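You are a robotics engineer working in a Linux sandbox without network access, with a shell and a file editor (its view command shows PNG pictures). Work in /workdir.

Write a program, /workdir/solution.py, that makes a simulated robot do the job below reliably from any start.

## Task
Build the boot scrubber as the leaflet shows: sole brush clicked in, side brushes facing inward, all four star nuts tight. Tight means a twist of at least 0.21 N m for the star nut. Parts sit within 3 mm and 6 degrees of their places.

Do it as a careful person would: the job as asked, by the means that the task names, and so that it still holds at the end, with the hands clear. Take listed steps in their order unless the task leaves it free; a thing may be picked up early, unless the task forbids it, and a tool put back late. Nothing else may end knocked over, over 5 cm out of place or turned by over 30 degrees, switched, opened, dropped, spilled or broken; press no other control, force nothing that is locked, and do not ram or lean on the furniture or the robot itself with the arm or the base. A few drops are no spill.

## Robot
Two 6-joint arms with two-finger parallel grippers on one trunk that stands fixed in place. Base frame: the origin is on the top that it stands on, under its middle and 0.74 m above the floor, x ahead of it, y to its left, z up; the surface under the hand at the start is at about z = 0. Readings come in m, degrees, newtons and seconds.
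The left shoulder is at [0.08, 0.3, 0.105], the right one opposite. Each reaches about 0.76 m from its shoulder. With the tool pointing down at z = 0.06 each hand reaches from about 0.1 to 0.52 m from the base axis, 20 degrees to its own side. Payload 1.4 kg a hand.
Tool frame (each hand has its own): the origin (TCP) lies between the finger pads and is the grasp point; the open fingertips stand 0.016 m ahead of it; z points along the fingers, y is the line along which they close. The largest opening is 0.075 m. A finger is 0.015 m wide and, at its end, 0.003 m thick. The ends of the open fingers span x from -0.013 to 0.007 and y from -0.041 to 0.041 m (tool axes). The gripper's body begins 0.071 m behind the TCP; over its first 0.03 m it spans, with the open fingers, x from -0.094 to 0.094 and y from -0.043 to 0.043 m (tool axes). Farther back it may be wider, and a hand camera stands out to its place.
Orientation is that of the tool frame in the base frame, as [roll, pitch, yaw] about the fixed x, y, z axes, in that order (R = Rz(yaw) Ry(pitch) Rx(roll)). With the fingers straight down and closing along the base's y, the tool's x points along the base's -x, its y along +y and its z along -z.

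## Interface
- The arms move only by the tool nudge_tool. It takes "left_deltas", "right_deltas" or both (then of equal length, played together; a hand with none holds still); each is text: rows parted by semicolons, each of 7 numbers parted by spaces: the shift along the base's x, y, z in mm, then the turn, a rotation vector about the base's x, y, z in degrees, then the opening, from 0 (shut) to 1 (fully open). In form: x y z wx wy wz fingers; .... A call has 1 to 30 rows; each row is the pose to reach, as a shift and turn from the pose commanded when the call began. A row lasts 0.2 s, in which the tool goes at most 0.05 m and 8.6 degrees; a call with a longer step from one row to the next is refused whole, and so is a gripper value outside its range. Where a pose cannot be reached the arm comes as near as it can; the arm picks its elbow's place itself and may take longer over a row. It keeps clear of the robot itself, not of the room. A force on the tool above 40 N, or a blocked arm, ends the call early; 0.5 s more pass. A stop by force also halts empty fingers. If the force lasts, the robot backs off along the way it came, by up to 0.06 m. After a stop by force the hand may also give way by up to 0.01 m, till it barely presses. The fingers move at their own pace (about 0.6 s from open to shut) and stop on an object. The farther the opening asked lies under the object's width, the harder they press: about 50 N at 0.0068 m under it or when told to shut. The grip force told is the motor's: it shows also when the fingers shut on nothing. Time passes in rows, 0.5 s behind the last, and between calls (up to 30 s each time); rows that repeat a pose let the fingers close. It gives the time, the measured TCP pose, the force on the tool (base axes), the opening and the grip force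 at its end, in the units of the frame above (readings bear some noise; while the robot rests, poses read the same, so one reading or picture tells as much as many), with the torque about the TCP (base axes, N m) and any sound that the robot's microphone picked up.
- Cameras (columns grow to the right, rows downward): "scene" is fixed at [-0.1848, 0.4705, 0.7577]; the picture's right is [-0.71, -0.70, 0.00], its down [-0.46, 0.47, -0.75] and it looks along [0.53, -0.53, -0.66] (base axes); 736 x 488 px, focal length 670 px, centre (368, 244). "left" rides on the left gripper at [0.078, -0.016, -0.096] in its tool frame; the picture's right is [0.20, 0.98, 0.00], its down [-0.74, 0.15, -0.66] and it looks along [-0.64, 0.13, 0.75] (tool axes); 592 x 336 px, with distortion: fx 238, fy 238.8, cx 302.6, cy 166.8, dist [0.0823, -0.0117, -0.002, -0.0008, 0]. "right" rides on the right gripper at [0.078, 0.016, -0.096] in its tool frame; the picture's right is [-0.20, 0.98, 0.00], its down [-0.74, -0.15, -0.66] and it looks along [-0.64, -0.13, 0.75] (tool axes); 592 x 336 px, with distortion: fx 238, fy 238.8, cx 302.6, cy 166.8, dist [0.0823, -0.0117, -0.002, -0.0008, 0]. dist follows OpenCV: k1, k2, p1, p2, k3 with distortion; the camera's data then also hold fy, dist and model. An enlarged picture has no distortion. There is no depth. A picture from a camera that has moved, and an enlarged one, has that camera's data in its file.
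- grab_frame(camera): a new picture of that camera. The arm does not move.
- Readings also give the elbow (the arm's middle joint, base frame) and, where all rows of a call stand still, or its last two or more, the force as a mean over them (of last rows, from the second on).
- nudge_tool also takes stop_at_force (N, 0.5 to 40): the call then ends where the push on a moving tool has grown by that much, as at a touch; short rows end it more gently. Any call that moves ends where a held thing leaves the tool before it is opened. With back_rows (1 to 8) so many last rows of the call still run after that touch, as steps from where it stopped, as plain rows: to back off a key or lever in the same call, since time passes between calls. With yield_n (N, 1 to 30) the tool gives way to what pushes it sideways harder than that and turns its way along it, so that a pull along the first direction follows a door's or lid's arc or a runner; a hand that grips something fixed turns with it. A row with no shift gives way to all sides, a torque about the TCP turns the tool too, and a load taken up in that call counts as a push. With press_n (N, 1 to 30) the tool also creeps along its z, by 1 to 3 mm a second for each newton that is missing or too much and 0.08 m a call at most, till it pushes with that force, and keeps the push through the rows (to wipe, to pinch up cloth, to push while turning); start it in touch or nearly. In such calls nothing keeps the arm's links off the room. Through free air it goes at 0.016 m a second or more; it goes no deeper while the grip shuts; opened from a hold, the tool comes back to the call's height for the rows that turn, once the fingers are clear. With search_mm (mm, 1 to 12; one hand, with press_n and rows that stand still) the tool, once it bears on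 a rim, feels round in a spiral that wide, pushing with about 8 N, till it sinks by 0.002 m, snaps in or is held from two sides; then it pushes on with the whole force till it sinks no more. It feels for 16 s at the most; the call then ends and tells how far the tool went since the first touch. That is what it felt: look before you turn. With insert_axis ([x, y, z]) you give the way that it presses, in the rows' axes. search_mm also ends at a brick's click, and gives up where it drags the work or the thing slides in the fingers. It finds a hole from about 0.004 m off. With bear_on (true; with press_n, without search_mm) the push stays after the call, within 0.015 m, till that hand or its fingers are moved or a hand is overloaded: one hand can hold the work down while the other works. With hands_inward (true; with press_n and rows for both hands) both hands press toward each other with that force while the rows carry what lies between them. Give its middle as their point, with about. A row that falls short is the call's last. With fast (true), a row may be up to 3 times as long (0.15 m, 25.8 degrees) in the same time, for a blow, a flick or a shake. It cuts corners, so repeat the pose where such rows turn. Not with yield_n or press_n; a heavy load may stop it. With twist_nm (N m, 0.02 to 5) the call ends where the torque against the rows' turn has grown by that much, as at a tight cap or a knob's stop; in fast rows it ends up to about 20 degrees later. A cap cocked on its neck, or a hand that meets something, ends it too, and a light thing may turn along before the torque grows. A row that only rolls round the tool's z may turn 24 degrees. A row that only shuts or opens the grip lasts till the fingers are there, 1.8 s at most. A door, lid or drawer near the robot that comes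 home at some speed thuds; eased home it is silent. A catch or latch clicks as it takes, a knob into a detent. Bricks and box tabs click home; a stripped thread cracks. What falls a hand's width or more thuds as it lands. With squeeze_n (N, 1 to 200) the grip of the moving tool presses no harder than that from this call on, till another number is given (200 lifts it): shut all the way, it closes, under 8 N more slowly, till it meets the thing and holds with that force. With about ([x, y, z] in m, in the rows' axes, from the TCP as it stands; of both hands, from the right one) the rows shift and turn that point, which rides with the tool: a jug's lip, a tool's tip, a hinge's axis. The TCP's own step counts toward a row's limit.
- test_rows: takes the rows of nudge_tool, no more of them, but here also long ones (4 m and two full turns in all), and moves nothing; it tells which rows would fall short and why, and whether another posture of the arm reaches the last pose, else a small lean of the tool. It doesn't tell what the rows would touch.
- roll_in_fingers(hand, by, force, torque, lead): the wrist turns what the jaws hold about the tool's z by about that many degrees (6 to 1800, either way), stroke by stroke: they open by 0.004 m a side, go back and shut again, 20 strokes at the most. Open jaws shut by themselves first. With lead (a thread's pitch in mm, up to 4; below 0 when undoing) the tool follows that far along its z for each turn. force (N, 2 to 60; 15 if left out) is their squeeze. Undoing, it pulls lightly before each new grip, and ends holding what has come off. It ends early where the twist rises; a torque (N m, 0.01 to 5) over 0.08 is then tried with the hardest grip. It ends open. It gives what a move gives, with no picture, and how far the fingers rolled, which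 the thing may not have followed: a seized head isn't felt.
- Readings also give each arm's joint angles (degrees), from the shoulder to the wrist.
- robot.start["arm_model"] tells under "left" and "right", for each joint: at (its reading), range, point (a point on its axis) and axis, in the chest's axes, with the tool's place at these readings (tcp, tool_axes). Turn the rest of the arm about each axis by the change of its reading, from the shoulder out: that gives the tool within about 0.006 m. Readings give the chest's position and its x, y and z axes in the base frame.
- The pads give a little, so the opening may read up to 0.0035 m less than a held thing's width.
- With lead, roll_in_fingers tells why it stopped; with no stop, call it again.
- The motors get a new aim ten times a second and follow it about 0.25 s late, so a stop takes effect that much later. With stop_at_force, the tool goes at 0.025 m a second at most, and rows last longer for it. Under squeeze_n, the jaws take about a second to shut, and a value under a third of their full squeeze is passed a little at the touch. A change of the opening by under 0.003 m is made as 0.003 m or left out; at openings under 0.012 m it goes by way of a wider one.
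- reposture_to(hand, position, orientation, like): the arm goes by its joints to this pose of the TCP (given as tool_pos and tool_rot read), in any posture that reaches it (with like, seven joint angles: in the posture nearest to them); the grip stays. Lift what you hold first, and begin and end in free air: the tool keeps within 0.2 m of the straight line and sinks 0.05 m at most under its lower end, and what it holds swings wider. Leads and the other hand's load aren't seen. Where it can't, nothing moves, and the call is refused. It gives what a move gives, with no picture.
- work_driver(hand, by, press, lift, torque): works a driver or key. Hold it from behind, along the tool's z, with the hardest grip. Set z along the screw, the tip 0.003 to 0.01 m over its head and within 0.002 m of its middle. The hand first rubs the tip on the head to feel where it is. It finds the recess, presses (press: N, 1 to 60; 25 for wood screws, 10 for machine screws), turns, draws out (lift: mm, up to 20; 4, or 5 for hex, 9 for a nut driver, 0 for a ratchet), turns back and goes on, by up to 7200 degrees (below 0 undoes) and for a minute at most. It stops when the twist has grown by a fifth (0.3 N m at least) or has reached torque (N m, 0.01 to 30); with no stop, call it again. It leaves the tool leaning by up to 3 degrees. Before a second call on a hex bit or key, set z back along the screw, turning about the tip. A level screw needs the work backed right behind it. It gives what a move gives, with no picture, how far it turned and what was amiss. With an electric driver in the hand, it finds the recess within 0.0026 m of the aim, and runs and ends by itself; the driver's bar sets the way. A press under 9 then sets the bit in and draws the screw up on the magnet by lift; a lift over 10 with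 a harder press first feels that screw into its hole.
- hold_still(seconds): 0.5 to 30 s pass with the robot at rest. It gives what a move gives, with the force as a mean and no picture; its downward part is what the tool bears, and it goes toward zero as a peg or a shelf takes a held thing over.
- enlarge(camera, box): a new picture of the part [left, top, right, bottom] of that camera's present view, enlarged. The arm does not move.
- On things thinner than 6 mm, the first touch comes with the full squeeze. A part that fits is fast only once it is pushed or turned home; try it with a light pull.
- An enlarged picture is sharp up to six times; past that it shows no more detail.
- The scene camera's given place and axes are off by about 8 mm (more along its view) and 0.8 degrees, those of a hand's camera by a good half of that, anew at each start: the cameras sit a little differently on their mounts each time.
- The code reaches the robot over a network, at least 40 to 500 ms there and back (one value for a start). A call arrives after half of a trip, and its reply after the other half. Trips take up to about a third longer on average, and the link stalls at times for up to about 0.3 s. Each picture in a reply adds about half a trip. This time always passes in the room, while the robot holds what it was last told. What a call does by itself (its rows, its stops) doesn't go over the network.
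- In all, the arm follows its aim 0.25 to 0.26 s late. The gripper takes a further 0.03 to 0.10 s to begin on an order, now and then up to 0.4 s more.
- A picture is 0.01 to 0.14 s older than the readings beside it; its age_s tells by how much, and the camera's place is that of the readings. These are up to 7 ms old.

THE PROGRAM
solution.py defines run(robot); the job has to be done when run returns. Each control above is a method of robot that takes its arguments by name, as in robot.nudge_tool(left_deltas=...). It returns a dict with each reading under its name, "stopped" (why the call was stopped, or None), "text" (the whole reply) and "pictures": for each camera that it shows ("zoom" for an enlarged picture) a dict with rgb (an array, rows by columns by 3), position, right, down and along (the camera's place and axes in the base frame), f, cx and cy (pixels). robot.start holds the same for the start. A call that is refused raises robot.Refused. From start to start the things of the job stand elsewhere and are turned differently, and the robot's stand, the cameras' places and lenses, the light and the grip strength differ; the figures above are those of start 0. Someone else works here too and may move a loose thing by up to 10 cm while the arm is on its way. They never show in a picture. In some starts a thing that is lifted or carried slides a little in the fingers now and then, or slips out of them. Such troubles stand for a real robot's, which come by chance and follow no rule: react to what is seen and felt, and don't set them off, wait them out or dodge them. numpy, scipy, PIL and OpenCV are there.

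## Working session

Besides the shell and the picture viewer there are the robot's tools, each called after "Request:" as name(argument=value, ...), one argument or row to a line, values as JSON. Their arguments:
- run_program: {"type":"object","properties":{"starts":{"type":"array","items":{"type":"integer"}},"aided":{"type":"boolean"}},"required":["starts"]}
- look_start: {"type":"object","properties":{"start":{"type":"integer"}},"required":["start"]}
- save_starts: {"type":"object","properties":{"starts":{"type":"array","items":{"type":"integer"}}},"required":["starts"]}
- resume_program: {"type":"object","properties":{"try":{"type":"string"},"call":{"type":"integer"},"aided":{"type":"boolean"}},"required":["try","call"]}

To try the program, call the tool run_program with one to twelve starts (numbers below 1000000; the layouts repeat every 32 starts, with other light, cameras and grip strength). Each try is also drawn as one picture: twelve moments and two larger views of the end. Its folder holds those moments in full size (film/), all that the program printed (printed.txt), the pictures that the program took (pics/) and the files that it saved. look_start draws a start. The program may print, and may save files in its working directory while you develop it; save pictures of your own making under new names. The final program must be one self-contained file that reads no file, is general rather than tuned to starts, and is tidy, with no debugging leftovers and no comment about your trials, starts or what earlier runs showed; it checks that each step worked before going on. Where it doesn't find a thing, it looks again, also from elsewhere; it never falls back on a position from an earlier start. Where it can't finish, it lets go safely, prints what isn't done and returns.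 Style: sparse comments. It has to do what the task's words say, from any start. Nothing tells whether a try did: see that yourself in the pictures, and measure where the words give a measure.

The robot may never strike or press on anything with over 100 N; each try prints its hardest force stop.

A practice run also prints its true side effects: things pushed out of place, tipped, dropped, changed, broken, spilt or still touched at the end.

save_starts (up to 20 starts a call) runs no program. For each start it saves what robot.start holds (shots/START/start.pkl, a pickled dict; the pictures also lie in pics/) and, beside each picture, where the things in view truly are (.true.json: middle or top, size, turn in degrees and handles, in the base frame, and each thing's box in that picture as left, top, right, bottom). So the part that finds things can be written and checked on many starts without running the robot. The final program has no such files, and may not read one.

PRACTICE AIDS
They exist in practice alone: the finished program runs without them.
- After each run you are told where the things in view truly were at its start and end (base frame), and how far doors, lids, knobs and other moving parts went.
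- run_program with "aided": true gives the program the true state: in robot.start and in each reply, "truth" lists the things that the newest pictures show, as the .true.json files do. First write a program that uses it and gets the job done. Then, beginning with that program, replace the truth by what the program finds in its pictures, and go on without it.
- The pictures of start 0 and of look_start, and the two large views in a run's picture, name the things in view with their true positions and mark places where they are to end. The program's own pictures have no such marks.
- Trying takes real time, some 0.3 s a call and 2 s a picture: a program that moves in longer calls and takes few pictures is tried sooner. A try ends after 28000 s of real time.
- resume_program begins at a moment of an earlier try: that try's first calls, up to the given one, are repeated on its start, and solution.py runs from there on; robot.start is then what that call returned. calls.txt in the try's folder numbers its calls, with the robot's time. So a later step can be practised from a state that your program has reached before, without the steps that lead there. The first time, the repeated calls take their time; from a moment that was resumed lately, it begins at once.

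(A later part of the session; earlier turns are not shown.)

Request:
run_program(
  starts=[164,36,131,135,171,190],
)

```text
start 164: the program ran to its end; ended at 1790 s after 727 calls; force stops 0; side effects: none; picture: runs/033_start164/film.png
truly, at the start (base frame, m): scrubber frame middle [0.356, 0.172, 0.058], turned -140.0 degrees; side brush middle [0.577, 0.403, 0.022], turned 168.0 degrees; side brush middle [0.151, 0.011, 0.022], turned -143.0 degrees; scraper bar middle [0.663, 0.253, 0.031], turned -135.0 degrees; spacer sleeve middle [0.172, 0.091, 0.019], turned 63.0 degrees; spacer sleeve middle [0.608, 0.064, 0.019], turned 170.0 degrees; spacer sleeve middle [0.406, -0.279, 0.019], turned -102.0 degrees; spacer sleeve middle [0.206, -0.27, 0.019], turned -19.0 degrees; sole brush middle [0.812, 0.203, 0.023], turned 164.0 degrees; star nut middle [0.224, -0.143, 0.009], turned -20.0 degrees; star nut middle [0.524, 0.106, 0.009], turned 21.0 degrees; star nut middle [0.324, -0.163, 0.018], turned -7.0 degrees; star nut middle [0.166, -0.111, 0.009], turned -74.0 degrees; long peg board middle [0.396, -0.099, 0.01], turned -135.0 degrees; slotted stand middle [0.663, 0.253, 0.013], turned -135.0 degrees; leaflet middle [0.655, -0.107, 0.133], turned -134.0 degrees
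truly, at the end (base frame, m): scrubber frame middle [0.356, 0.172, 0.058], turned -140.0 degrees; side brush middle [0.577, 0.403, 0.022], turned 168.0 degrees; side brush middle [0.151, 0.011, 0.022], turned -143.0 degrees; scraper bar middle [0.636, 0.279, 0.032], turned -120.0 degrees; spacer sleeve middle [0.172, 0.091, 0.019], turned 63.0 degrees; spacer sleeve middle [0.608, 0.064, 0.019], turned 170.0 degrees; spacer sleeve middle [0.406, -0.279, 0.019], turned -102.0 degrees; spacer sleeve middle [0.206, -0.27, 0.019], turned -19.0 degrees; sole brush middle [0.815, 0.202, 0.023], turned 164.0 degrees; star nut middle [0.224, -0.143, 0.009], turned -20.0 degrees; star nut middle [0.524, 0.106, 0.009], turned 21.0 degrees; star nut middle [0.324, -0.163, 0.018], turned -7.0 degrees; star nut middle [0.166, -0.111, 0.009], turned -74.0 degrees; slotted stand middle [0.636, 0.279, 0.013], turned -120.0 degrees; leaflet middle [0.655, -0.107, 0.133], turned -134.0 degrees

start 36: the program ran to its end; ended at 855 s after 349 calls; force stops 0; side effects: none; picture: runs/033_start36/film.png
truly, at the start (base frame, m): scrubber frame middle [0.356, 0.172, 0.058], turned -140.0 degrees; side brush middle [0.577, 0.403, 0.022], turned 168.0 degrees; side brush middle [0.151, 0.011, 0.022], turned -143.0 degrees; scraper bar middle [0.663, 0.253, 0.031], turned -135.0 degrees; spacer sleeve middle [0.172, 0.091, 0.019], turned 63.0 degrees; spacer sleeve middle [0.608, 0.064, 0.019], turned 170.0 degrees; spacer sleeve middle [0.406, -0.279, 0.019], turned -102.0 degrees; spacer sleeve middle [0.206, -0.27, 0.019], turned -19.0 degrees; sole brush middle [0.812, 0.203, 0.023], turned 164.0 degrees; star nut middle [0.224, -0.143, 0.009],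 turned -20.0 degrees; star nut middle [0.524, 0.106, 0.009], turned 21.0 degrees; star nut middle [0.324, -0.163, 0.018], turned -7.0 degrees; star nut middle [0.166, -0.111, 0.009], turned -74.0 degrees; long peg board middle [0.396, -0.099, 0.01], turned -135.0 degrees; slotted stand middle [0.663, 0.253, 0.013], turned -135.0 degrees; leaflet middle [0.655, -0.107, 0.133], turned -134.0 degrees
truly, at the end (base frame, m): scrubber frame middle [0.356, 0.172, 0.058], turned -140.0 degrees; side brush middle [0.577, 0.403, 0.022], turned 168.0 degrees; side brush middle [0.151, 0.011, 0.022], turned -143.0 degrees; scraper bar middle [0.658, 0.26, 0.032], turned -132.0 degrees; spacer sleeve middle [0.172, 0.091, 0.019], turned 63.0 degrees; spacer sleeve middle [0.608, 0.064, 0.019], turned 170.0 degrees; spacer sleeve middle [0.406, -0.279, 0.019], turned -102.0 degrees; spacer sleeve middle [0.206, -0.27, 0.019], turned -19.0 degrees; sole brush middle [0.814, 0.202, 0.023], turned 165.0 degrees; star nut middle [0.224, -0.143, 0.009], turned -20.0 degrees; star nut middle [0.524, 0.106, 0.009], turned 21.0 degrees; star nut middle [0.324, -0.163, 0.018], turned -7.0 degrees; star nut middle [0.166, -0.111, 0.009], turned -74.0 degrees; slotted stand middle [0.658, 0.26, 0.013], turned -132.0 degrees; leaflet middle [0.655, -0.107, 0.133], turned -134.0 degrees

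start 131: the program ran to its end; ended at 1783 s after 762 calls; force stops 0; side effects: none; picture: runs/033_start131/film.png
truly, at the start (base frame, m): scrubber frame middle [0.243, 0.03, 0.058], turned -169.0 degrees; side brush middle [0.215, 0.371, 0.022], turned 137.0 degrees; side brush middle [0.332, -0.29, 0.022], turned -34.0 degrees; scraper bar middle [0.476, 0.201, 0.031], turned -103.0 degrees; spacer sleeve middle [0.447, -0.039, 0.019], turned 97.0 degrees; spacer sleeve middle [0.435, -0.097, 0.019], turned -145.0 degrees; spacer sleeve middle [0.375, -0.159, 0.019], turned 113.0 degrees; spacer sleeve middle [0.426, -0.168, 0.019], turned 121.0 degrees; sole brush middle [0.374, 0.337, 0.023], turned -4.0 degrees; star nut middle [0.552, 0.09, 0.009], turned -41.0 degrees; star nut middle [0.597, -0.151, 0.009], turned -101.0 degrees; star nut middle [0.426, 0.04, 0.009], turned 36.0 degrees; star nut middle [0.094, -0.173, 0.009], turned 29.0 degrees; slotted stand middle [0.476, 0.201, 0.013], turned -103.0 degrees; long peg board middle [0.5, -0.14, 0.01], turned -90.0 degrees; leaflet middle [0.697, 0.102, 0.133], turned -89.0 degrees
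truly, at the end (base frame, m): scrubber frame middle [0.243, 0.03, 0.058], turned -169.0 degrees; side brush middle [0.327, 0.031, 0.076], turned -169.0 degrees; side brush middle [0.164, -0.001, 0.076], turned 11.0 degrees; scraper bar middle [0.224, 0.121, 0.039], turned 11.0 degrees; spacer sleeve middle [0.327, 0.096, 0.035], turned -136.0 degrees; spacer sleeve middle [0.163, -0.063, 0.035], turned 86.0 degrees; spacer sleeve middle [0.139, 0.058, 0.035], turned -172.0 degrees; sole brush middle [0.246, 0.016, 0.039], turned -169.0 degrees; star nut middle [0.328, 0.095, 0.107], turned -108.0 degrees; star nut middle [0.352, -0.026, 0.107], turned -87.0 degrees; star nut middle [0.139, 0.058, 0.107], turned 4.0 degrees; star nut middle [0.163, -0.064, 0.107], turned 24.0 degrees

start 135: the program ran to its end; ended at 2391 s after 932 calls; force stops 0; side effects: none; picture: runs/033_start135/film.png
truly, at the start (base frame, m): scrubber frame middle [0.227, -0.038, 0.058], turned 82.0 degrees; side brush middle [0.225, 0.384, 0.022], turned -154.0 degrees; side brush middle [0.378, -0.375, 0.022], turned 19.0 degrees; scraper bar middle [0.428, 0.325, 0.031], turned -92.0 degrees; spacer sleeve middle [0.407, -0.088, 0.019], turned -20.0 degrees; spacer sleeve middle [0.418, 0.076, 0.019], turned 75.0 degrees; spacer sleeve middle [0.556, -0.185, 0.019], turned -107.0 degrees; spacer sleeve middle [0.392, 0.192, 0.019], turned 104.0 degrees; sole brush middle [0.222, 0.204, 0.023], turned -84.0 degrees; star nut middle [0.538, 0.116, 0.009], turned -48.0 degrees; star nut middle [0.455, -0.127, 0.014], turned -87.0 degrees; star nut middle [0.669, -0.252, 0.009], turned -15.0 degrees; star nut middle [0.523, -0.282, 0.018], turned 25.0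 degrees; slotted stand middle [0.428, 0.325, 0.013], turned -92.0 degrees; long peg board middle [0.5, -0.14, 0.01], turned -90.0 degrees; leaflet middle [0.684, 0.0, 0.133], turned -90.0 degrees
truly, at the end (base frame, m): scrubber frame middle [0.227, -0.038, 0.058], turned 82.0 degrees; side brush middle [0.225, 0.046, 0.076], turned -98.0 degrees; side brush middle [0.202, -0.118, 0.076], turned 82.0 degrees; scraper bar middle [0.32, -0.05, 0.039], turned 82.0 degrees; spacer sleeve middle [0.164, 0.067, 0.035], turned -17.0 degrees; spacer sleeve middle [0.287, 0.051, 0.035], turned 5.0 degrees; sole brush middle [0.213, -0.036, 0.039], turned -98.0 degrees; star nut middle [0.139, -0.123, 0.107], turned -137.0 degrees; star nut middle [0.262, -0.139, 0.107], turned 108.0 degrees; star nut middle [0.287, 0.051, 0.107], turned -12.0 degrees; star nut middle [0.165, 0.068, 0.107], turned -174.0 degrees; slotted stand middle [0.428, 0.325, 0.013], turned -93.0 degrees

start 171: the program ran to its end; ended at 1924 s after 834 calls; force stops 0; side effects: none; picture: runs/033_start171/film.png
truly, at the start (base frame, m): scrubber frame middle [0.249, -0.128, 0.058], turned 180.0 degrees; side brush middle [0.304, 0.368, 0.022], turned 19.0 degrees; side brush middle [0.383, -0.358, 0.022], turned 10.0 degrees; scraper bar middle [0.455, 0.213, 0.031], turned -105.0 degrees; spacer sleeve middle [0.517, 0.102, 0.019], turned 120.0 degrees; spacer sleeve middle [0.49, -0.228, 0.028], turned -106.0 degrees; spacer sleeve middle [0.405, -0.011, 0.019], turned -161.0 degrees; spacer sleeve middle [0.524, -0.305, 0.028], turned -174.0 degrees; sole brush middle [0.248, 0.096, 0.023], turned -153.0 degrees; star nut middle [0.458, -0.459, 0.009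], turned 105.0 degrees; star nut middle [0.417, -0.132, 0.009], turned -171.0 degrees; star nut middle [0.478, -0.409, 0.013], turned 5.0 degrees; slotted stand middle [0.455, 0.213, 0.013], turned -105.0 degrees; long peg board middle [0.5, -0.19, 0.01], turned -90.0 degrees; leaflet middle [0.688, 0.045, 0.133], turned -91.0 degrees
truly, at the end (base frame, m): scrubber frame middle [0.249, -0.128, 0.058], turned 180.0 degrees; side brush middle [0.166, -0.143, 0.076], turned 0.0 degrees; side brush middle [0.332, -0.144, 0.076], turned 180.0 degrees; scraper bar middle [0.249, -0.035, 0.039], turned 180.0 degrees; spacer sleeve middle [0.153, -0.079, 0.035], turned 76.0 degrees; spacer sleeve middle [0.345, -0.081, 0.035], turned 138.0 degrees; sole brush middle [0.249, -0.143, 0.039], turned 180.0 degrees; star nut middle [0.344, -0.205, 0.107], turned 162.0 degrees; star nut middle [0.152, -0.204, 0.107], turned -70.0 degrees; star nut middle [0.153, -0.08, 0.107], turned -69.0 degrees; star nut middle [0.345, -0.081, 0.107], turned 136.0 degrees

start 190: the program ran to its end; ended at 1669 s after 702 calls; force stops 0; side effects: none; picture: runs/033_start190/film.png
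truly, at the start (base frame, m): scrubber frame middle [0.299, -0.091, 0.058], turned -87.0 degrees; side brush middle [0.225, 0.275, 0.022], turned -32.0 degrees; side brush middle [0.354, -0.442, 0.022], turned 4.0 degrees; scraper bar middle [0.465, 0.239, 0.031], turned -107.0 degrees; spacer sleeve middle [0.52, 0.083, 0.019], turned 12.0 degrees; spacer sleeve middle [0.461, 0.066, 0.019], turned -86.0 degrees; spacer sleeve middle [0.482, -0.413, 0.028], turned 123.0 degrees; spacer sleeve middle [0.555, -0.435, 0.008], turned -94.0 degrees; sole brush middle [0.192, 0.122, 0.023], turned -82.0 degrees; star nut middle [0.402, 0.109, 0.009], turned -128.0 degrees; star nut middle [0.337, -0.273, 0.009], turned 22.0 degrees; star nut middle [0.414, -0.301, 0.009], turned -75.0 degrees; star nut middle [0.589, -0.373, 0.009], turned 5.0 degrees; slotted stand middle [0.465, 0.239, 0.013], turned -107.0 degrees; long peg board middle [0.5, -0.24, 0.01], turned -90.0 degrees; leaflet middle [0.689, -0.042, 0.133], turned -88.0 degrees
truly, at the end (base frame, m): scrubber frame middle [0.299, -0.091, 0.058], turned -87.0 degrees; side brush middle [0.225, 0.275, 0.022], turned -32.0 degrees; side brush middle [0.354, -0.442, 0.022], turned 4.0 degrees; scraper bar middle [0.205, -0.096, 0.039], turned 93.0 degrees; spacer sleeve middle [0.246, 0.002, 0.035], turned -65.0 degrees; spacer sleeve middle [0.371, 0.008, 0.035], turned -93.0 degrees; spacer sleeve middle [0.381, -0.183, 0.035], turned 151.0 degrees; spacer sleeve middle [0.256, -0.189, 0.035], turned -130.0 degrees; sole brush middle [0.313, -0.091, 0.039], turned -87.0 degrees; star nut middle [0.402, 0.109, 0.009], turned -128.0 degrees; star nut middle [0.337, -0.273, 0.009], turned 22.0 degrees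; star nut middle [0.414, -0.301, 0.009], turned -75.0 degrees; star nut middle [0.589, -0.373, 0.009], turned 5.0 degrees; slotted stand middle [0.464, 0.239, 0.013], turned -108.0 degrees; leaflet middle [0.689, -0.042, 0.133], turned -88.0 degrees
```

```bash
cd /workdir; cat dev/sum.sh; dev/sum.sh 033 'TOW|TROUBLE|CRASH|Stopped|Not done|built|CPU' 220
```

```text
#!/bin/bash
# dev/sum.sh NNN [pattern]
for r in /workdir/runs/$1_*; do echo "== $(basename $r)"; grep -E "${2:-TROUBLE|DETOUR|REJECTED|CRASH|Stopped|Not done|built|END|CPU|heard (thud|pop)|left the tool|Error}" $r/out.txt | cut -c1-${3:-150}; done
== 033_start131
663|1525 TROUBLE left hand out of reach, approached as far as the arm can
762|1782 The boot scrubber is built.
762|1782 CPU 163 s, 309 MB
== 033_start135
463|1128 TROUBLE stopped in row 6 (right hand): the held thing left the tool; the commanded pose is now the measured one
528|1270 TROUBLE the nut isn't where it was
787|2000 TROUBLE the nut isn't where it was
932|2390 The boot scrubber is built.
932|2390 CPU 206 s, 310 MB
== 033_start164
83|161 TOW sole brush ('left', 'lean -60', array([-13.,  72.,  35.,  13.,  -0., 107.]), array([ 7.  , 36.17, 49.18]), array([-68.32,  -2.62,   0.  ]), 'yaw 164 -> 150', array([749.08, 195.52,  23.  ])) cpu 3.3
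136|326 TOW sole brush ('left', 'lean 71', array([-10.,  75.,  32.,   3.,  11., -51.]), array([-2.73, 34.97, 52.07]), array([-26.53,  26.28,   0.  ]), 'yaw 164 -> 154', array([793.22, 226.97,  23.9 ])) cpu 2.8
184|441 TOW sole brush ('left', 'lean 70', array([ -7.,  75.,  32.,   3.,  -3., -64.]), array([-3.6 , 47.05, 50.62]), array([-40.6 ,   3.98,   0.  ]), 'yaw 164 -> 153', array([780.45, 205.09,  24.3 ])) cpu 2.8
232|560 TOW sole brush ('left', 'lean -60', array([-14.,  70.,  40.,  11.,   3., 109.]), array([16.51, 43.27, 49.38]), array([-20.81,  18.24,   0.  ]), 'yaw 164 -> 156', array([798.05, 217.85,  24.  ])) cpu 2.6
285|695 TOW sole brush ('left', 'lean 71', array([-13.,  68.,  43.,  -0.,  16., -33.]), array([16.28, 45.81, 52.92]), array([-31.28,  53.  ,   0.  ]), 'yaw 164 -> 147', array([792.44, 243.7 ,  24.25])) cpu 2.7
334|809 TOW sole brush ('left', 'lean 64', array([-9., 70., 41.,  5., -8., 96.]), array([ 9.93, 10.27, 48.33]), array([-14.04,  27.71,   0.  ]), 'yaw 164 -> 157', array([798.73, 229.97,  24.02])) cpu 2.7
387|942 TOW sole brush ('left', 'lean 63', array([-14.,  74.,  32.,  12.,   7.,  87.]), array([15.42, 26.46, 48.44]), array([-28.78,  44.25,   0.  ]), 'yaw 164 -> 149', array([788.26, 239.34,  24.55])) cpu 2.5
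437|1061 TOW sole brush ('left', 'lean 59', array([-10.,  70.,  35.,  18., -20., 100.]), array([18.4 , 61.34, 48.64]), array([-18.34,  27.59,   0.  ]), 'yaw 164 -> 155', array([803.84, 224.93,  23.74])) cpu 2.5
488|1185 TOW sole brush ('left', 'lean 69', array([ -9.,  71.,  37.,   4.,  14., -56.]), array([10.77, 10.8 , 51.76]), array([-22.42,  31.32,   0.  ]), 'yaw 164 -> 155', array([792.59, 231.59,  24.36])) cpu 2.4
536|1304 TOW sole brush ('left', 'lean 69', array([ -8.,  70.,  38.,   3.,  -0., -38.]), array([15.96, 34.9 , 52.48]), array([-31.34,  38.37,   0.  ]), 'yaw 164 -> 150', array([790.32, 232.43,  23.14])) cpu 2.7
586|1431 TOW sole brush ('left', 'lean 63', array([ -7.,  72.,  33.,  13.,   7., -75.]), array([-12.35, -22.89,  49.85]), array([-35.96,  20.72,   0.  ]), 'yaw -16 -> -26', array([780.77, 220.06,  25.04])) cpu 2.5
657|1611 TOW sole brush ('left', 'lean 64', array([-14.,  74.,  32.,  10.,  -2.,  91.]), array([ -3.88, -52.93,  48.49]), array([-47.82,  52.16,   0.  ]), 'yaw -15 -> -35', array([781.31, 244.52,  25.2 ])) cpu 2.9
726|1779 TOW sole brush ('left', 'lean -59', array([-14.,  74.,  31.,  16.,   1., 105.]), array([11.26, 41.83, 49.06]), array([-40.86,  56.23,   0.  ]), 'yaw 164 -> 145', array([783.92, 248.26,  23.22])) cpu 2.9
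727|1789 CRASH Traceback (most recent call last):
727|1789 CPU 317 s, 312 MB
== 033_start171
228|466 TROUBLE the sleeve lies otherwise than it seemed
266|529 TROUBLE the sleeve isn't where it was
579|1279 TROUBLE the nut isn't where it was
834|1923 The boot scrubber is built.
834|1923 CPU 164 s, 311 MB
== 033_start190
265|630 TROUBLE stopped in row 13 (right hand): the held thing left the tool; the commanded pose is now the measured one
429|1028 TROUBLE no sleeve was to be found
492|1164 TROUBLE no sleeve was to be found
562|1336 TROUBLE no sleeve was to be found
633|1507 TROUBLE no sleeve was to be found
702|1668 TROUBLE no sleeve was to be found
702|1668 CRASH Traceback (most recent call last):
702|1668 CPU 299 s, 311 MB
== 033_start36
91|205 TOW sole brush None cpu 3.1
91|205 TROUBLE the sole brush isn't where it was
134|311 TOW sole brush ('left', 'lean -65', array([-16.,  71.,  42.,   3.,   8., 100.]), array([-11.35, -47.4 ,  49.13]), array([-34.83,  36.23,   0.  ]), 'yaw -16 -> -31', array([789.42, 224.5 ,  24.92])) cpu 3.1
182|428 TOW sole brush ('left', 'lean 71', array([-10.,  70.,  39.,   1.,  15., -40.]), array([11.88, 18.92, 52.71]), array([-20.56,  59.42,   0.  ]), 'yaw 164 -> 147', array([799.53, 247.92,  24.98])) cpu 2.9
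237|580 TOW sole brush ('left', 'lean 72', array([ -7.,  68.,  44.,  -4.,  -2., -32.]), array([13.78, 35.48, 52.82]), array([-19.33,  14.22,   0.  ]), 'yaw 164 -> 158', array([801.01, 208.31,  24.83])) cpu 2.4
296|718 TOW sole brush ('left', 'lean -65', array([-15.,  71.,  42.,   4.,   9.,  99.]), array([17.54, 26.42, 49.06]), array([-29.96,  22.95,   0.  ]), 'yaw 164 -> 154', array([790.16, 214.23,  25.01])) cpu 2.5
345|833 TOW sole brush ('left', 'lean 64', array([ -8.,  71.,  34.,  11.,   7., -64.]), array([-15.74, -24.57,  50.81]), array([-64.57,  34.06,   0.  ]), 'yaw -16 -> -33', array([757.61, 220.89,  24.8 ])) cpu 2.5
349|854 CRASH Traceback (most recent call last):
349|854 CPU 178 s, 314 MB
```

```bash
cd /workdir && cat dev/show.sh; dev/show.sh 033_start164 83 140 200 | head -40; grep -A14 CRASH runs/033_start164/out.txt | tail -16 | cut -c1-200;  grep -A24 CRASH runs/033_start36/out.txt | tail -12 | cut -c1-200
```

```text
#!/bin/bash
# dev/show.sh run from to [width]
awk -F'|' -v a=$2 -v b=$3 '$1+0>=a && $1+0<=b' /workdir/runs/$1/out.txt | sed -E 's/ dq \[[^]]*\]//; s/ M \[[^]]*\]//; s/ sd \[[^]]*\]//; s/ +/ /g' | cut -c1-${4:-190}
83|161 cover cpu 0.8
83|161 ADOPT sole brush 0.57 0.73(812,207,@0) 0.70(811,207,@0) 0.20(581,429,@0)
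83|161 ADOPT side brush 0.72 0.87(149,12,@0) 0.81(575,406,@0) 0.46(170,-17,@0) 0.45(129,38,@0)
83|161 ADOPT stand 0.6 0.71(661,256,@0) 0.40(678,274,@0) 0.36(174,-685,@0)
83|161 ADOPT scraper bar 0.55 0.76(660,256,@0)
83|161 ADOPT sleeve 0.64 0.79(203,-268,@0) 0.77(607,66,@1) 0.73(404,-277,@1) 0.71(169,94,@0) 0.44(308,-158,@1) 0.41(214,-133,@0)
83|161 ADOPT nut 0.68 0.75(222,-142,@0) 0.74(523,108,@0) 0.73(164,-109,@0) 0.69(323,-160,@0) 0.40(167,-96,@0) 0.38(524,121,@0)
83|161 STEP fetch cpu 65
83|161 PLAN sole brush [811.25 205.68 23. ] tilt 0 seat 0 None cpu 1.0
83|161 TOW sole brush ('left', 'lean -60', array([-13., 72., 35., 13., -0., 107.]), array([ 7. , 36.17, 49.18]), array([-68.32, -2.62, 0. ]), 'yaw 164 -> 150', array([749.08, 195.52, 23. ])) cpu 3.3
86|201 grip left at [782.85 176.34 84.88] err [0.83 0.78 3.41] F [-2.7 0.8 0.3] w 0.0
88|208 settle left at [783.72 175.59 74.16] err [1.71 0.02 2.7 ] F [-4.4 0.4 -0.3] w 0.0
89|210 glide left at [783.98 176.17 57.66] err [1.97 0.6 1.21] F [-2.5 0.8 -1. ] w 0.0
90|212 push 5 left at [781.78 176.19 55.09] err [-0.23 0.63 -1.37] F [ 1.6 -0.6 3.6] w 0.0
92|219 push 0 left at [712.56 176.95 38.01] err [ -1.13 3.99 -18.43] F [ 0.9 -1.5 -1.5] w 0.0
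93|221 glide left at [715.62 174.47 72.27] err [ 1.94 1.52 -4.18] F [0.8 0.1 0.1] w 0.0
93|221 STEP survey_again (array([0.75, 0.2 , 0.02]),)
113|252 cover cpu 0.6
123|278 cover cpu 1.1
123|278 ADOPT sole brush 1 0.68(814,206,@0) 0.32(41,-503,@0) 0.32(825,233,@0)
123|278 STRAYS sole brush 0.66(810,205,27) 0.66(809,205,27) 0.06(849,497,40) 0.01(783,454,68) cpu 9.1
136|326 EXAMINE sole brush 0.84 [813.88 204.9 23.9 ] tilt 0 cpu 1.5
136|326 ADOPT sole brush 0.41999999999999993 0.84(814,205,@0)
136|326 STEP fetch cpu 86
136|326 PLAN sole brush [813.88 204.9 23.9 ] tilt 0 seat 0 None cpu 0.9
136|326 TOW sole brush ('left', 'lean 71', array([-10., 75., 32., 3., 11., -51.]), array([-2.73, 34.97, 52.07]), array([-26.53, 26.28, 0. ]), 'yaw 164 -> 154', array([793.22, 226.97, 23.9 ])) cpu 2.8
138|336 grip left at [789.54 170.21 94.84] err [-3.58 0.43 12.25] F [-2. -0.1 -0.2] w 0.0
727|1789 CRASH Traceback (most recent call last):
  File "solution.py", line 2794, in run
    else: _run(robot)
          ~~~~^^^^^^^
  File "solution.py", line 2673, in run
    job.build()
    ~~~~~~~~~^^
  File "solution.py", line 2647, in build
    step()
    ~~~~^^
  File "solution.py", line 2742, in g
    def g(s,*a,**k): fn(s,*a,**k);return f(s,*a,**k)
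                                         ~^^^^^^^^^^
  File "solution.py", line 2359, in fetch
    if (way is None or way.cost > 12) and self.tow(thing):
  File "solution.py", line 2359, in fetch
    if (way is None or way.cost > 12) and self.tow(thing):
                                          ~~~~~~~~^^^^^^^
  File "solution.py", line 2340, in tow
    self.travel(arm, shifted(G, UP * 0.025))
    ~~~~~~~~~~~^^^^^^^^^^^^^^^^^^^^^^^^^^^^^
  File "solution.py", line 1137, in travel
    self.take(arm, path)
    ~~~~~~~~~^^^^^^^^^^^
  File "solution.py", line 1143, in take
    arm.sweep(path)
    ~~~~~~~~~^^^^^^
```

View /workdir/runs/033_start164/film.png

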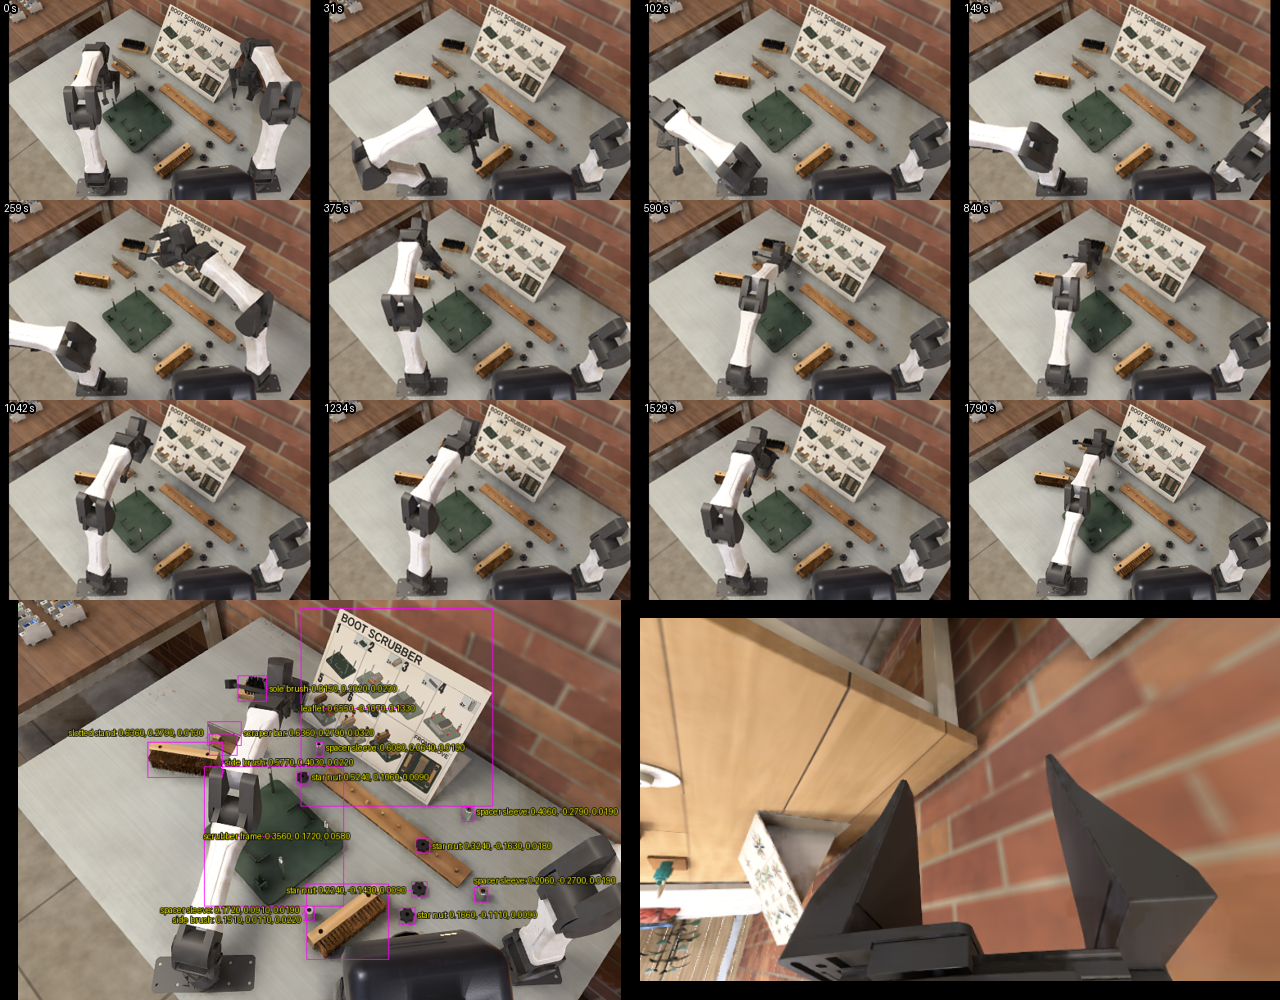

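```bash
cd /workdir && tail -12 runs/033_start164/out.txt | cut -c1-250; tail -22 runs/033_start36/out.txt | cut -c1-250; grep -E "push|TOW|settle|glide" runs/033_start164/out.txt | sed -E 's/ dq \[[^]]*\]//; s/ M \[[^]]*\]//; s/ +/ /g' | cut -c1-170 | sed -n 7,42p
```

```text
  File "solution.py", line 871, in tool
    return self.cal.tool(self.hand, self.q)
           ~~~~~~~~~~~~~^^^^^^^^^^^^^^^^^^^
  File "solution.py", line 778, in tool
    return self.base(hand) @ fk(hand, self.true_joints(hand, q))
                                      ~~~~~~~~~~~~~~~~^^^^^^^^^
  File "solution.py", line 765, in true_joints
    return q + p[:6] + np.r_[0, p[15:17] * levers(q), 0, 0, 0]
           ~~^~~~~~~
TypeError: unsupported operand type(s) for +: 'NoneType' and 'float'

727|1789 CPU 317 s, 312 MB
    ~~~~~~~~~~~^^^^^^^^^^^^^^^^^^^^^^^^^^^^^
  File "solution.py", line 1137, in travel
    self.take(arm, path)
    ~~~~~~~~~^^^^^^^^^^^
  File "solution.py", line 1143, in take
    arm.sweep(path)
    ~~~~~~~~~^^^^^^
  File "solution.py", line 934, in sweep
    d, a = apart(self.tool(), self.aimed())
                 ~~~~~~~~~^^
  File "solution.py", line 871, in tool
    return self.cal.tool(self.hand, self.q)
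           ~~~~~~~~~~~~~^^^^^^^^^^^^^^^^^^^
  File "solution.py", line 778, in tool
    return self.base(hand) @ fk(hand, self.true_joints(hand, q))
                                      ~~~~~~~~~~~~~~~~^^^^^^^^^
  File "solution.py", line 765, in true_joints
    return q + p[:6] + np.r_[0, p[15:17] * levers(q), 0, 0, 0]
           ~~^~~~~~~
TypeError: unsupported operand type(s) for +: 'NoneType' and 'float'

349|854 CPU 178 s, 314 MB
136|326 TOW sole brush ('left', 'lean 71', array([-10., 75., 32., 3., 11., -51.]), array([-2.73, 34.97, 52.07]), array([-26.53, 26.28, 0. ]), 'yaw 164 -> 154', array([793
141|346 settle left at [792.52 167.31 62.67] err [-0.6 -2.46 -9.92] F [-3. 1. -0.6] w 0.0
142|348 glide left at [793.99 170.35 57.76] err [0.87 0.57 0.18] F [ 2.8 -0.1 -0.7] w 0.0
143|350 push 5 left at [789.95 171.47 54.86] err [-3.17 1.7 -2.72] F [ 0.4 -0.3 3.6] w 0.0
145|357 push 0 left at [762.37 195.26 41.24] err [ -4.22 -0.79 -16.33] F [-0.9 0.2 -0.7] w 0.0
146|359 glide left at [766.4 194.95 73.1 ] err [-0.19 -1.1 -4.48] F [-4.3 1.3 -0.5] w 0.0
184|441 TOW sole brush ('left', 'lean 70', array([ -7., 75., 32., 3., -3., -64.]), array([-3.6 , 47.05, 50.62]), array([-40.6 , 3.98, 0. ]), 'yaw 164 -> 153', array([780.
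189|463 settle left at [789.5 163.64 68.11] err [-0.63 1.43 -3.74] F [-0.4 -0.9 -0.7] w 0.0
190|465 glide left at [789.16 162.56 60.03] err [-0.97 0.35 3.18] F [-3.3 0.6 -0.1] w 0.0
191|467 push 5 left at [788.11 162.47 53.07] err [-2.02 0.27 -3.77] F [-2.7 0.6 4.5] w 0.0
193|474 push 0 left at [744.58 169.41 33.81] err [ -4.94 3.22 -23.02] F [ 1. -0.7 -1.3] w 0.0
194|476 glide left at [748.25 168.22 65.85] err [ -1.27 2.04 -10.99] F [-0.4 0.6 -1. ] w 0.0
232|560 TOW sole brush ('left', 'lean -60', array([-14., 70., 40., 11., 3., 109.]), array([16.51, 43.27, 49.38]), array([-20.81, 18.24, 0. ]), 'yaw 164 -> 156', array([79
237|579 settle left at [774.53 169.55 77.5 ] err [ 0.37 -1. 4.75] F [-0.2 1. -0.5] w 0.0
238|581 glide left at [773.5 171.01 66.03] err [-0.66 0.46 8.29] F [1. 0.8 0.5] w 0.0
239|583 push 5 left at [770.1 170.98 55.58] err [-4.06 0.44 -2.15] F [-2.8 1.5 4. ] w 0.0
241|590 push 0 left at [748.56 186.9 37.5 ] err [ -4.78 -1.88 -20.23] F [ 0.2 -1.4 -1.3] w 0.0
242|592 glide left at [753.07 186.41 72.97] err [-0.28 -2.38 -4.77] F [ 2. -0.8 -0.3] w 0.0
285|695 TOW sole brush ('left', 'lean 71', array([-13., 68., 43., -0., 16., -33.]), array([16.28, 45.81, 52.92]), array([-31.28, 53. , 0. ]), 'yaw 164 -> 147', array([792
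290|716 settle left at [772.39 164.54 69.79] err [ 0.83 0.55 -4.12] F [ 2.5 -1.5 0. ] w 0.0
291|718 glide left at [772.56 163.88 61.91] err [ 0.99 -0.11 3.01] F [-4.9 1.3 -0.2] w 0.0
292|720 push 5 left at [771.69 164. 55.68] err [ 0.13 0.01 -3.22] F [ 2.7 -0.3 3.9] w 0.0
294|727 push 0 left at [737.92 216.65 40.84] err [ -2.35 -0.35 -18.04] F [-0.6 -0.5 -1.3] w 0.0
295|729 glide left at [742.42 215.24 71.9 ] err [ 2.15 -1.75 -7. ] F [ 1. -0.3 -0.9] w 0.0
334|809 TOW sole brush ('left', 'lean 64', array([-9., 70., 41., 5., -8., 96.]), array([ 9.93, 10.27, 48.33]), array([-14.04, 27.71, 0. ]), 'yaw 164 -> 157', array([798.7
339|830 settle left at [791.76 201.82 85.7 ] err [ 4.06 -0.05 15.02] F [-4.2 0.3 0.9] w 0.0
340|831 glide left at [786.69 201.46 55.38] err [-1. -0.41 -0.29] F [ 0. -0.3 0.6] w 0.0
341|833 push 5 left at [786.38 202.47 52.59] err [-1.31 0.6 -3.08] F [1.6 0.2 4.1] w 0.0
343|840 push 0 left at [768.55 230.02 34.01] err [ -5.1 0.43 -21.65] F [-0.1 0.6 -0.2] w 0.0
344|842 glide left at [771.98 228.82 63.94] err [ -1.67 -0.77 -11.73] F [ 0.1 0.5 -1.2] w 0.0
387|942 TOW sole brush ('left', 'lean 63', array([-14., 74., 32., 12., 7., 87.]), array([15.42, 26.46, 48.44]), array([-28.78, 44.25, 0. ]), 'yaw 164 -> 149', array([788.
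390|955 settle left at [777.18 183.97 70.07] err [-0.95 -0.52 -1.59] F [-4. 0.2 0.3] w 0.0
391|957 glide left at [776.65 184.15 56.17] err [-1.48 -0.34 -0.47] F [ 0.3 -0.1 0.4] w 0.0
392|959 push 5 left at [776.35 184.07 52.77] err [-1.78 -0.43 -3.88] F [-1.4 0.5 3.6] w 0.0
394|966 push 0 left at [744.91 224.94 34.02] err [ -4.44 -3.8 -22.61] F [ 0.6 -0.5 -0.8] w 0.0
395|968 glide left at [747.9 225. 65.82] err [ -1.44 -3.74 -10.82] F [ 1.7 -0.6 0.1] w 0.0
```

```bash
cd /workdir && sed -n 1,169p src/a_kin.py | grep -n -A48 "^def chain" ; grep -n "read_pose" -A4 src/a_kin.py; tail -3 runs/033_start36/calls.txt | cut -c1-300; dev/show.sh 033_start190 255 430 170 | grep -vE "cover|route" | head -70
```

```text
114:def chain(hand, q):
115-    """Tool pose, and the point and axis of each joint."""
116-    R1 = rz(q[0])
117-    R2 = R1 @ ry(q[1])
118-    R3 = R1 @ ry(q[1] + q[2] - np.pi / 2)
119-    R4 = R1 @ ry(q[1] + q[2] + q[3] - np.pi / 2)
120-    R6 = R4 @ rz(q[4]) @ rx(q[5])
121-    shoulder = BASE[hand] + R1[:, 0] * 0.02
122-    elbow = shoulder + R2[:, 2] * 0.264
123-    wrist = elbow + R3 @ [0.245, 0, 0.06]
124-    centre = wrist + R4[:, 0] * 0.074
125-    T = pose(R6 @ FLANGE, centre + R6 @ [0.1663, 0, -0.044])
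126-    points = np.array([BASE[hand], shoulder, elbow, wrist, centre, centre])
127-    return T, points, np.array([UP, R1[:, 1], R1[:, 1], R1[:, 1], R4[:, 2], R6[:, 0]])
128-
129-
130-def fk(hand, q):
131-    return chain(hand, q)[0]
132-
133-
134-def ik(hand, T):
135-    """Joint angles for a tool pose, limits unchecked; None beyond the arm's length."""
136-    R6 = T[:3, :3] @ FLANGE.T
137-    w = T[:3, 3] - R6 @ [0.1663, 0, -0.044] - BASE[hand]
138-    q1 = np.arctan2(w[1], w[0])
139-    A = rz(-q1) @ R6
140-    q5 = np.arcsin(np.clip(A[1, 0], -1, 1))
141-    pitch = np.arctan2(-A[2, 0], A[0, 0])
142-    q6 = np.arctan2(-A[1, 2], A[1, 1])
143-    r = np.hypot(w[0], w[1]) - 0.02 - 0.074 * np.cos(pitch)
144-    z = w[2] + 0.074 * np.sin(pitch)
145-    d = np.hypot(r, z)
146-    if not 0.05 < d < 0.264 + FORE - 1e-4:
147-        return None
148-    q2 = np.arctan2(r, z) - np.arccos((0.264 ** 2 + d * d - FORE ** 2) / (2 * 0.264 * d))
149-    q3 = np.pi + FORE_TILT - np.arccos((0.264 ** 2 + FORE ** 2 - d * d) / (2 * 0.264 * FORE))
150-    return np.array([q1, q2, q3, wrap(pitch - q2 - q3 + np.pi / 2), q5, q6])
151-
152-
153-def margin(q):
154-    """Degrees to the nearest joint limit."""
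155-    return -90.0 if q is None else float(np.degrees(min((q - Q_LOW).min(), (Q_HIGH - q).min())))
156-
157-
158-def bearing(hand, point):
159-    return np.arctan2(*(point - BASE[hand])[1::-1])
160-
161-
162-def read_pose(reply, hand):
162:def read_pose(reply, hand):
163-    R = Rotation.from_euler("xyz", reply[hand + "_tool_rot"], degrees=True).as_matrix()
164-    return pose(R, reply[hand + "_tool_pos"])
165-
166-
347 847.0 s nudge_tool
348 853.9 s nudge_tool
349 854.9 s nudge_tool
255|609 glide right at [ 479.1 -413. 66.98] err [ 0.01 0.69 -1.95] F [ 0.4 -0.3 -0.6] w 15.8
256|609 held sup 0.74 84 views 1 x [-0.64 0.07 0.57 -0.19 -0.2 0. ] cpu 0.4
256|609 STEP deliver cpu 132
258|614 held sup 0.77 171 views 2 x [-0.74 0.29 0.59 -0.17 -0.22 0. ] cpu 0.5
259|614 frame right sup 0.64 51 x [ 0.81 -0.29 -0.12 -0.03 -0.04 -0.11] 
261|621 settle right at [ 377.2 -180.84 158.6 ] err [-0.53 -0.12 0.68] F [-0.7 -0.4 -1.9] w 15.7
262|621 frame right sup 0.62 34 x [ 0.1 0.26 0.12 0.02 0. -0. ] 
263|621 held sup 0.78 256 views 3 x [-0.76 0.35 0.6 -0.13 -0.2 0.01] cpu 0.5
264|626 glide right at [ 378.45 -181.06 140.16] err [ 0.48 -0.22 4.14] F [-0.4 0.4 0.9] w 15.7
265|630 ! stopped stopped in row 13 (right hand): the held thing left the tool; the commanded pose is now the measured one
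265|630 TROUBLE stopped in row 13 (right hand): the held thing left the tool; the commanded pose is now the measured one
266|631 grip right at [ 397.62 -182.78 108.77] err [-0.1 0.1 -0.11] F [ 0.7 0.1 -0.5] w 0.0
267|632 grip right at [ 396.45 -183.68 107.62] err [-1.27 -0.8 -1.26] F [ 1.3 -0.5 0. ] w 14.0
267|632 get_clear right 1
268|635 glide right at [ 365.43 -179.21 131.15] err [-4.19 -0.19 -5.95] F [ 0.6 -0.1 0.1] w 14.0
269|635 frame scene sup 0.72 613 x [ 0.36 -0.92 0.1 0. -0.01 0.02] 
269|635 STEP survey_again (array([ 0.4 , -0.18, 0.1 ]),)
297|690 ADOPT sleeve 1 0.58(274,-110,@1) 0.54(209,184,@0) 0.48(272,287,@1) 0.47(344,-113,@0) 0.45(236,233,@1) 0.36(185,-19,@1)
307|728 EXAMINE sleeve 0.18 [48.18 31.81 13.9 ] tilt 2 cpu 1.4
307|728 ADOPT sleeve 0.49 0.18(48,32,@2)
321|771 EXAMINE sleeve 0.06 [38.18 60.97 7.6 ] tilt 91 cpu 4.1
321|771 ADOPT sleeve 0.49 0.06(38,61,@91)
333|802 EXAMINE sleeve 0.03 [ 69.3 -65.55 8.93] tilt 89 cpu 1.6
333|802 ADOPT sleeve 0.49 0.03(69,-66,@89)
333|802 STEP fetch cpu 159
333|802 PLAN sleeve [ 555.29 -435.25 8.25] tilt 90 seat 2 right cost 2.3 lean 40 skew 0 open 42 cpu 0.3
337|818 grip right at [ 513.23 -433.01 72.28] err [ 2.59 -0.36 10.73] F [-0.7 0.1 0.5] w 41.9
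338|818 thing board sup 0.64 46 x [ 0.17 -1.54 0.14 -0.01 0.04 0.45]
338|818 thing nut sup 0.68 147 x [ 3.73 3.03 0.65 -0.01 0.03 -0. ]
339|818 thing sleeve sup 0.76 125 x [ 1.08 2.37 3.83 -0.37 0.77 -0. ]
342|830 settle right at [ 516.32 -430.89 53.56] err [-0.29 -0.63 2.17] F [-0.6 0. 1.1] w 41.9
343|830 thing sleeve sup 0.77 120 x [-0.09 -0.55 0.43 0.03 0.63 0.02]
344|834 glide right at [ 543.04 -430.81 18.08] err [-1.96 1.86 1.04] F [-1.1 0.1 0.3] w 41.9
344|834 trim right at [ 543.04 -430.81 18.08] err [-1.96 1.86 1.04] F [-1.1 0.1 0.3] w 41.9
345|835 grip right at [ 543.04 -431.21 18.08] err [-1.96 1.46 1.04] F [-1.1 0.3 1.1] w 15.7
346|838 glide right at [ 544.46 -431.32 42.35] err [-0.53 1.35 -4.69] F [ 1.4 0.4 -1.6] w 15.7
347|838 held sup 0.72 98 views 1 x [ 0.09 -0.03 0.17 0.02 0.08 0. ] cpu 0.5
347|838 STEP deliver cpu 160
349|844 held sup 0.78 197 views 2 x [ 0.08 -0.03 0.18 0.01 0.09 0. ] cpu 0.5
350|844 frame right sup 0.63 676 x [-1.09 -1.78 0.09 -0.2 0.17 0.11] 
353|855 settle right at [ 249.71 -194.32 154.34] err [ 0.2 0.64 -0.2 ] F [ 0.1 -0.1 -0.5] w 15.7
354|855 frame right sup 0.55 659 x [-0.38 -0.46 0.42 -0.02 0.09 0.03] 
355|855 held sup 0.81 296 views 3 x [ 0.12 -0.02 0.22 -0. 0.05 0. ] cpu 0.5
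356|859 glide right at [ 249.75 -195.09 140.89] err [ 0.56 -0.38 8.25] F [-3.2 -4.8 6.3] w 15.7
357|864 wiggle right at [ 249.22 -195.96 133.25] err [ 0.03 -1.26 0.6 ] F [ 1.1 -1.2 0.4] w 15.7
358|868 glide right at [ 250.24 -195.37 90.6 ] err [ 1.05 -0.66 2.96] F [-2.2 -5.1 1.5] w 15.7
359|871 glide right at [ 250.2 -195.55 43.11] err [ 1.01 -0.85 0.47] F [-2. -4.6 2.4] w 15.5
360|872 grip right at [ 250.1 -195.25 43.11] err [ 0.91 -0.55 0.47] F [-0.6 -0.1 0.9] w 29.5
361|875 glide right at [ 242.84 -219.85 66.13] err [1.62 0.4 0.93] F [0.4 1. 0.6] w 29.5
362|875 frame right sup 0.41 452 x [ 0.18 0.04 0.06 -0. 0.01 0.02] REJECTED
362|875 thing sleeve sup 0.79 97 x [ 0.43 0.07 -1.45 0.15 -0.02 -0. ]
362|875 seat 2 off [ 0.4 -0.12 -1.45]
362|875 MISFIT sleeve 1.5
362|875 STEP fetch cpu 162
362|875 STEP survey_again ()
399|941 ADOPT sleeve 1 0.57(344,-112,@1) 0.51(207,187,@0) 0.44(223,-137,@0) 0.36(486,-185,@0) 0.35(274,-111,@0) 0.35(376,-205,@0)
408|979 EXAMINE sleeve 0.17 [ 342.31 -741.55 19.67] tilt 66 cpu 1.0
408|979 ADOPT sleeve 0.49 0.17(342,-742,@66)
417|993 EXAMINE sleeve 0.37 [ 438.37 -756.39 6.39] tilt 90 cpu 0.9
417|993 ADOPT sleeve 0.49 0.37(438,-756,@90)
429|1028 EXAMINE sleeve 0.21 [206.91 186.81 18.3 ] tilt 1 cpu 1.4
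429|1028 ADOPT sleeve 0.49 0.21(207,187,@1)
429|1028 TROUBLE no sleeve was to be found
430|1030 grip right at [ 93.57 -573.48 218.89] err [-0.4 -3.22 0.19] F [ 0.3 -0.8 0. ] w 29.5
```

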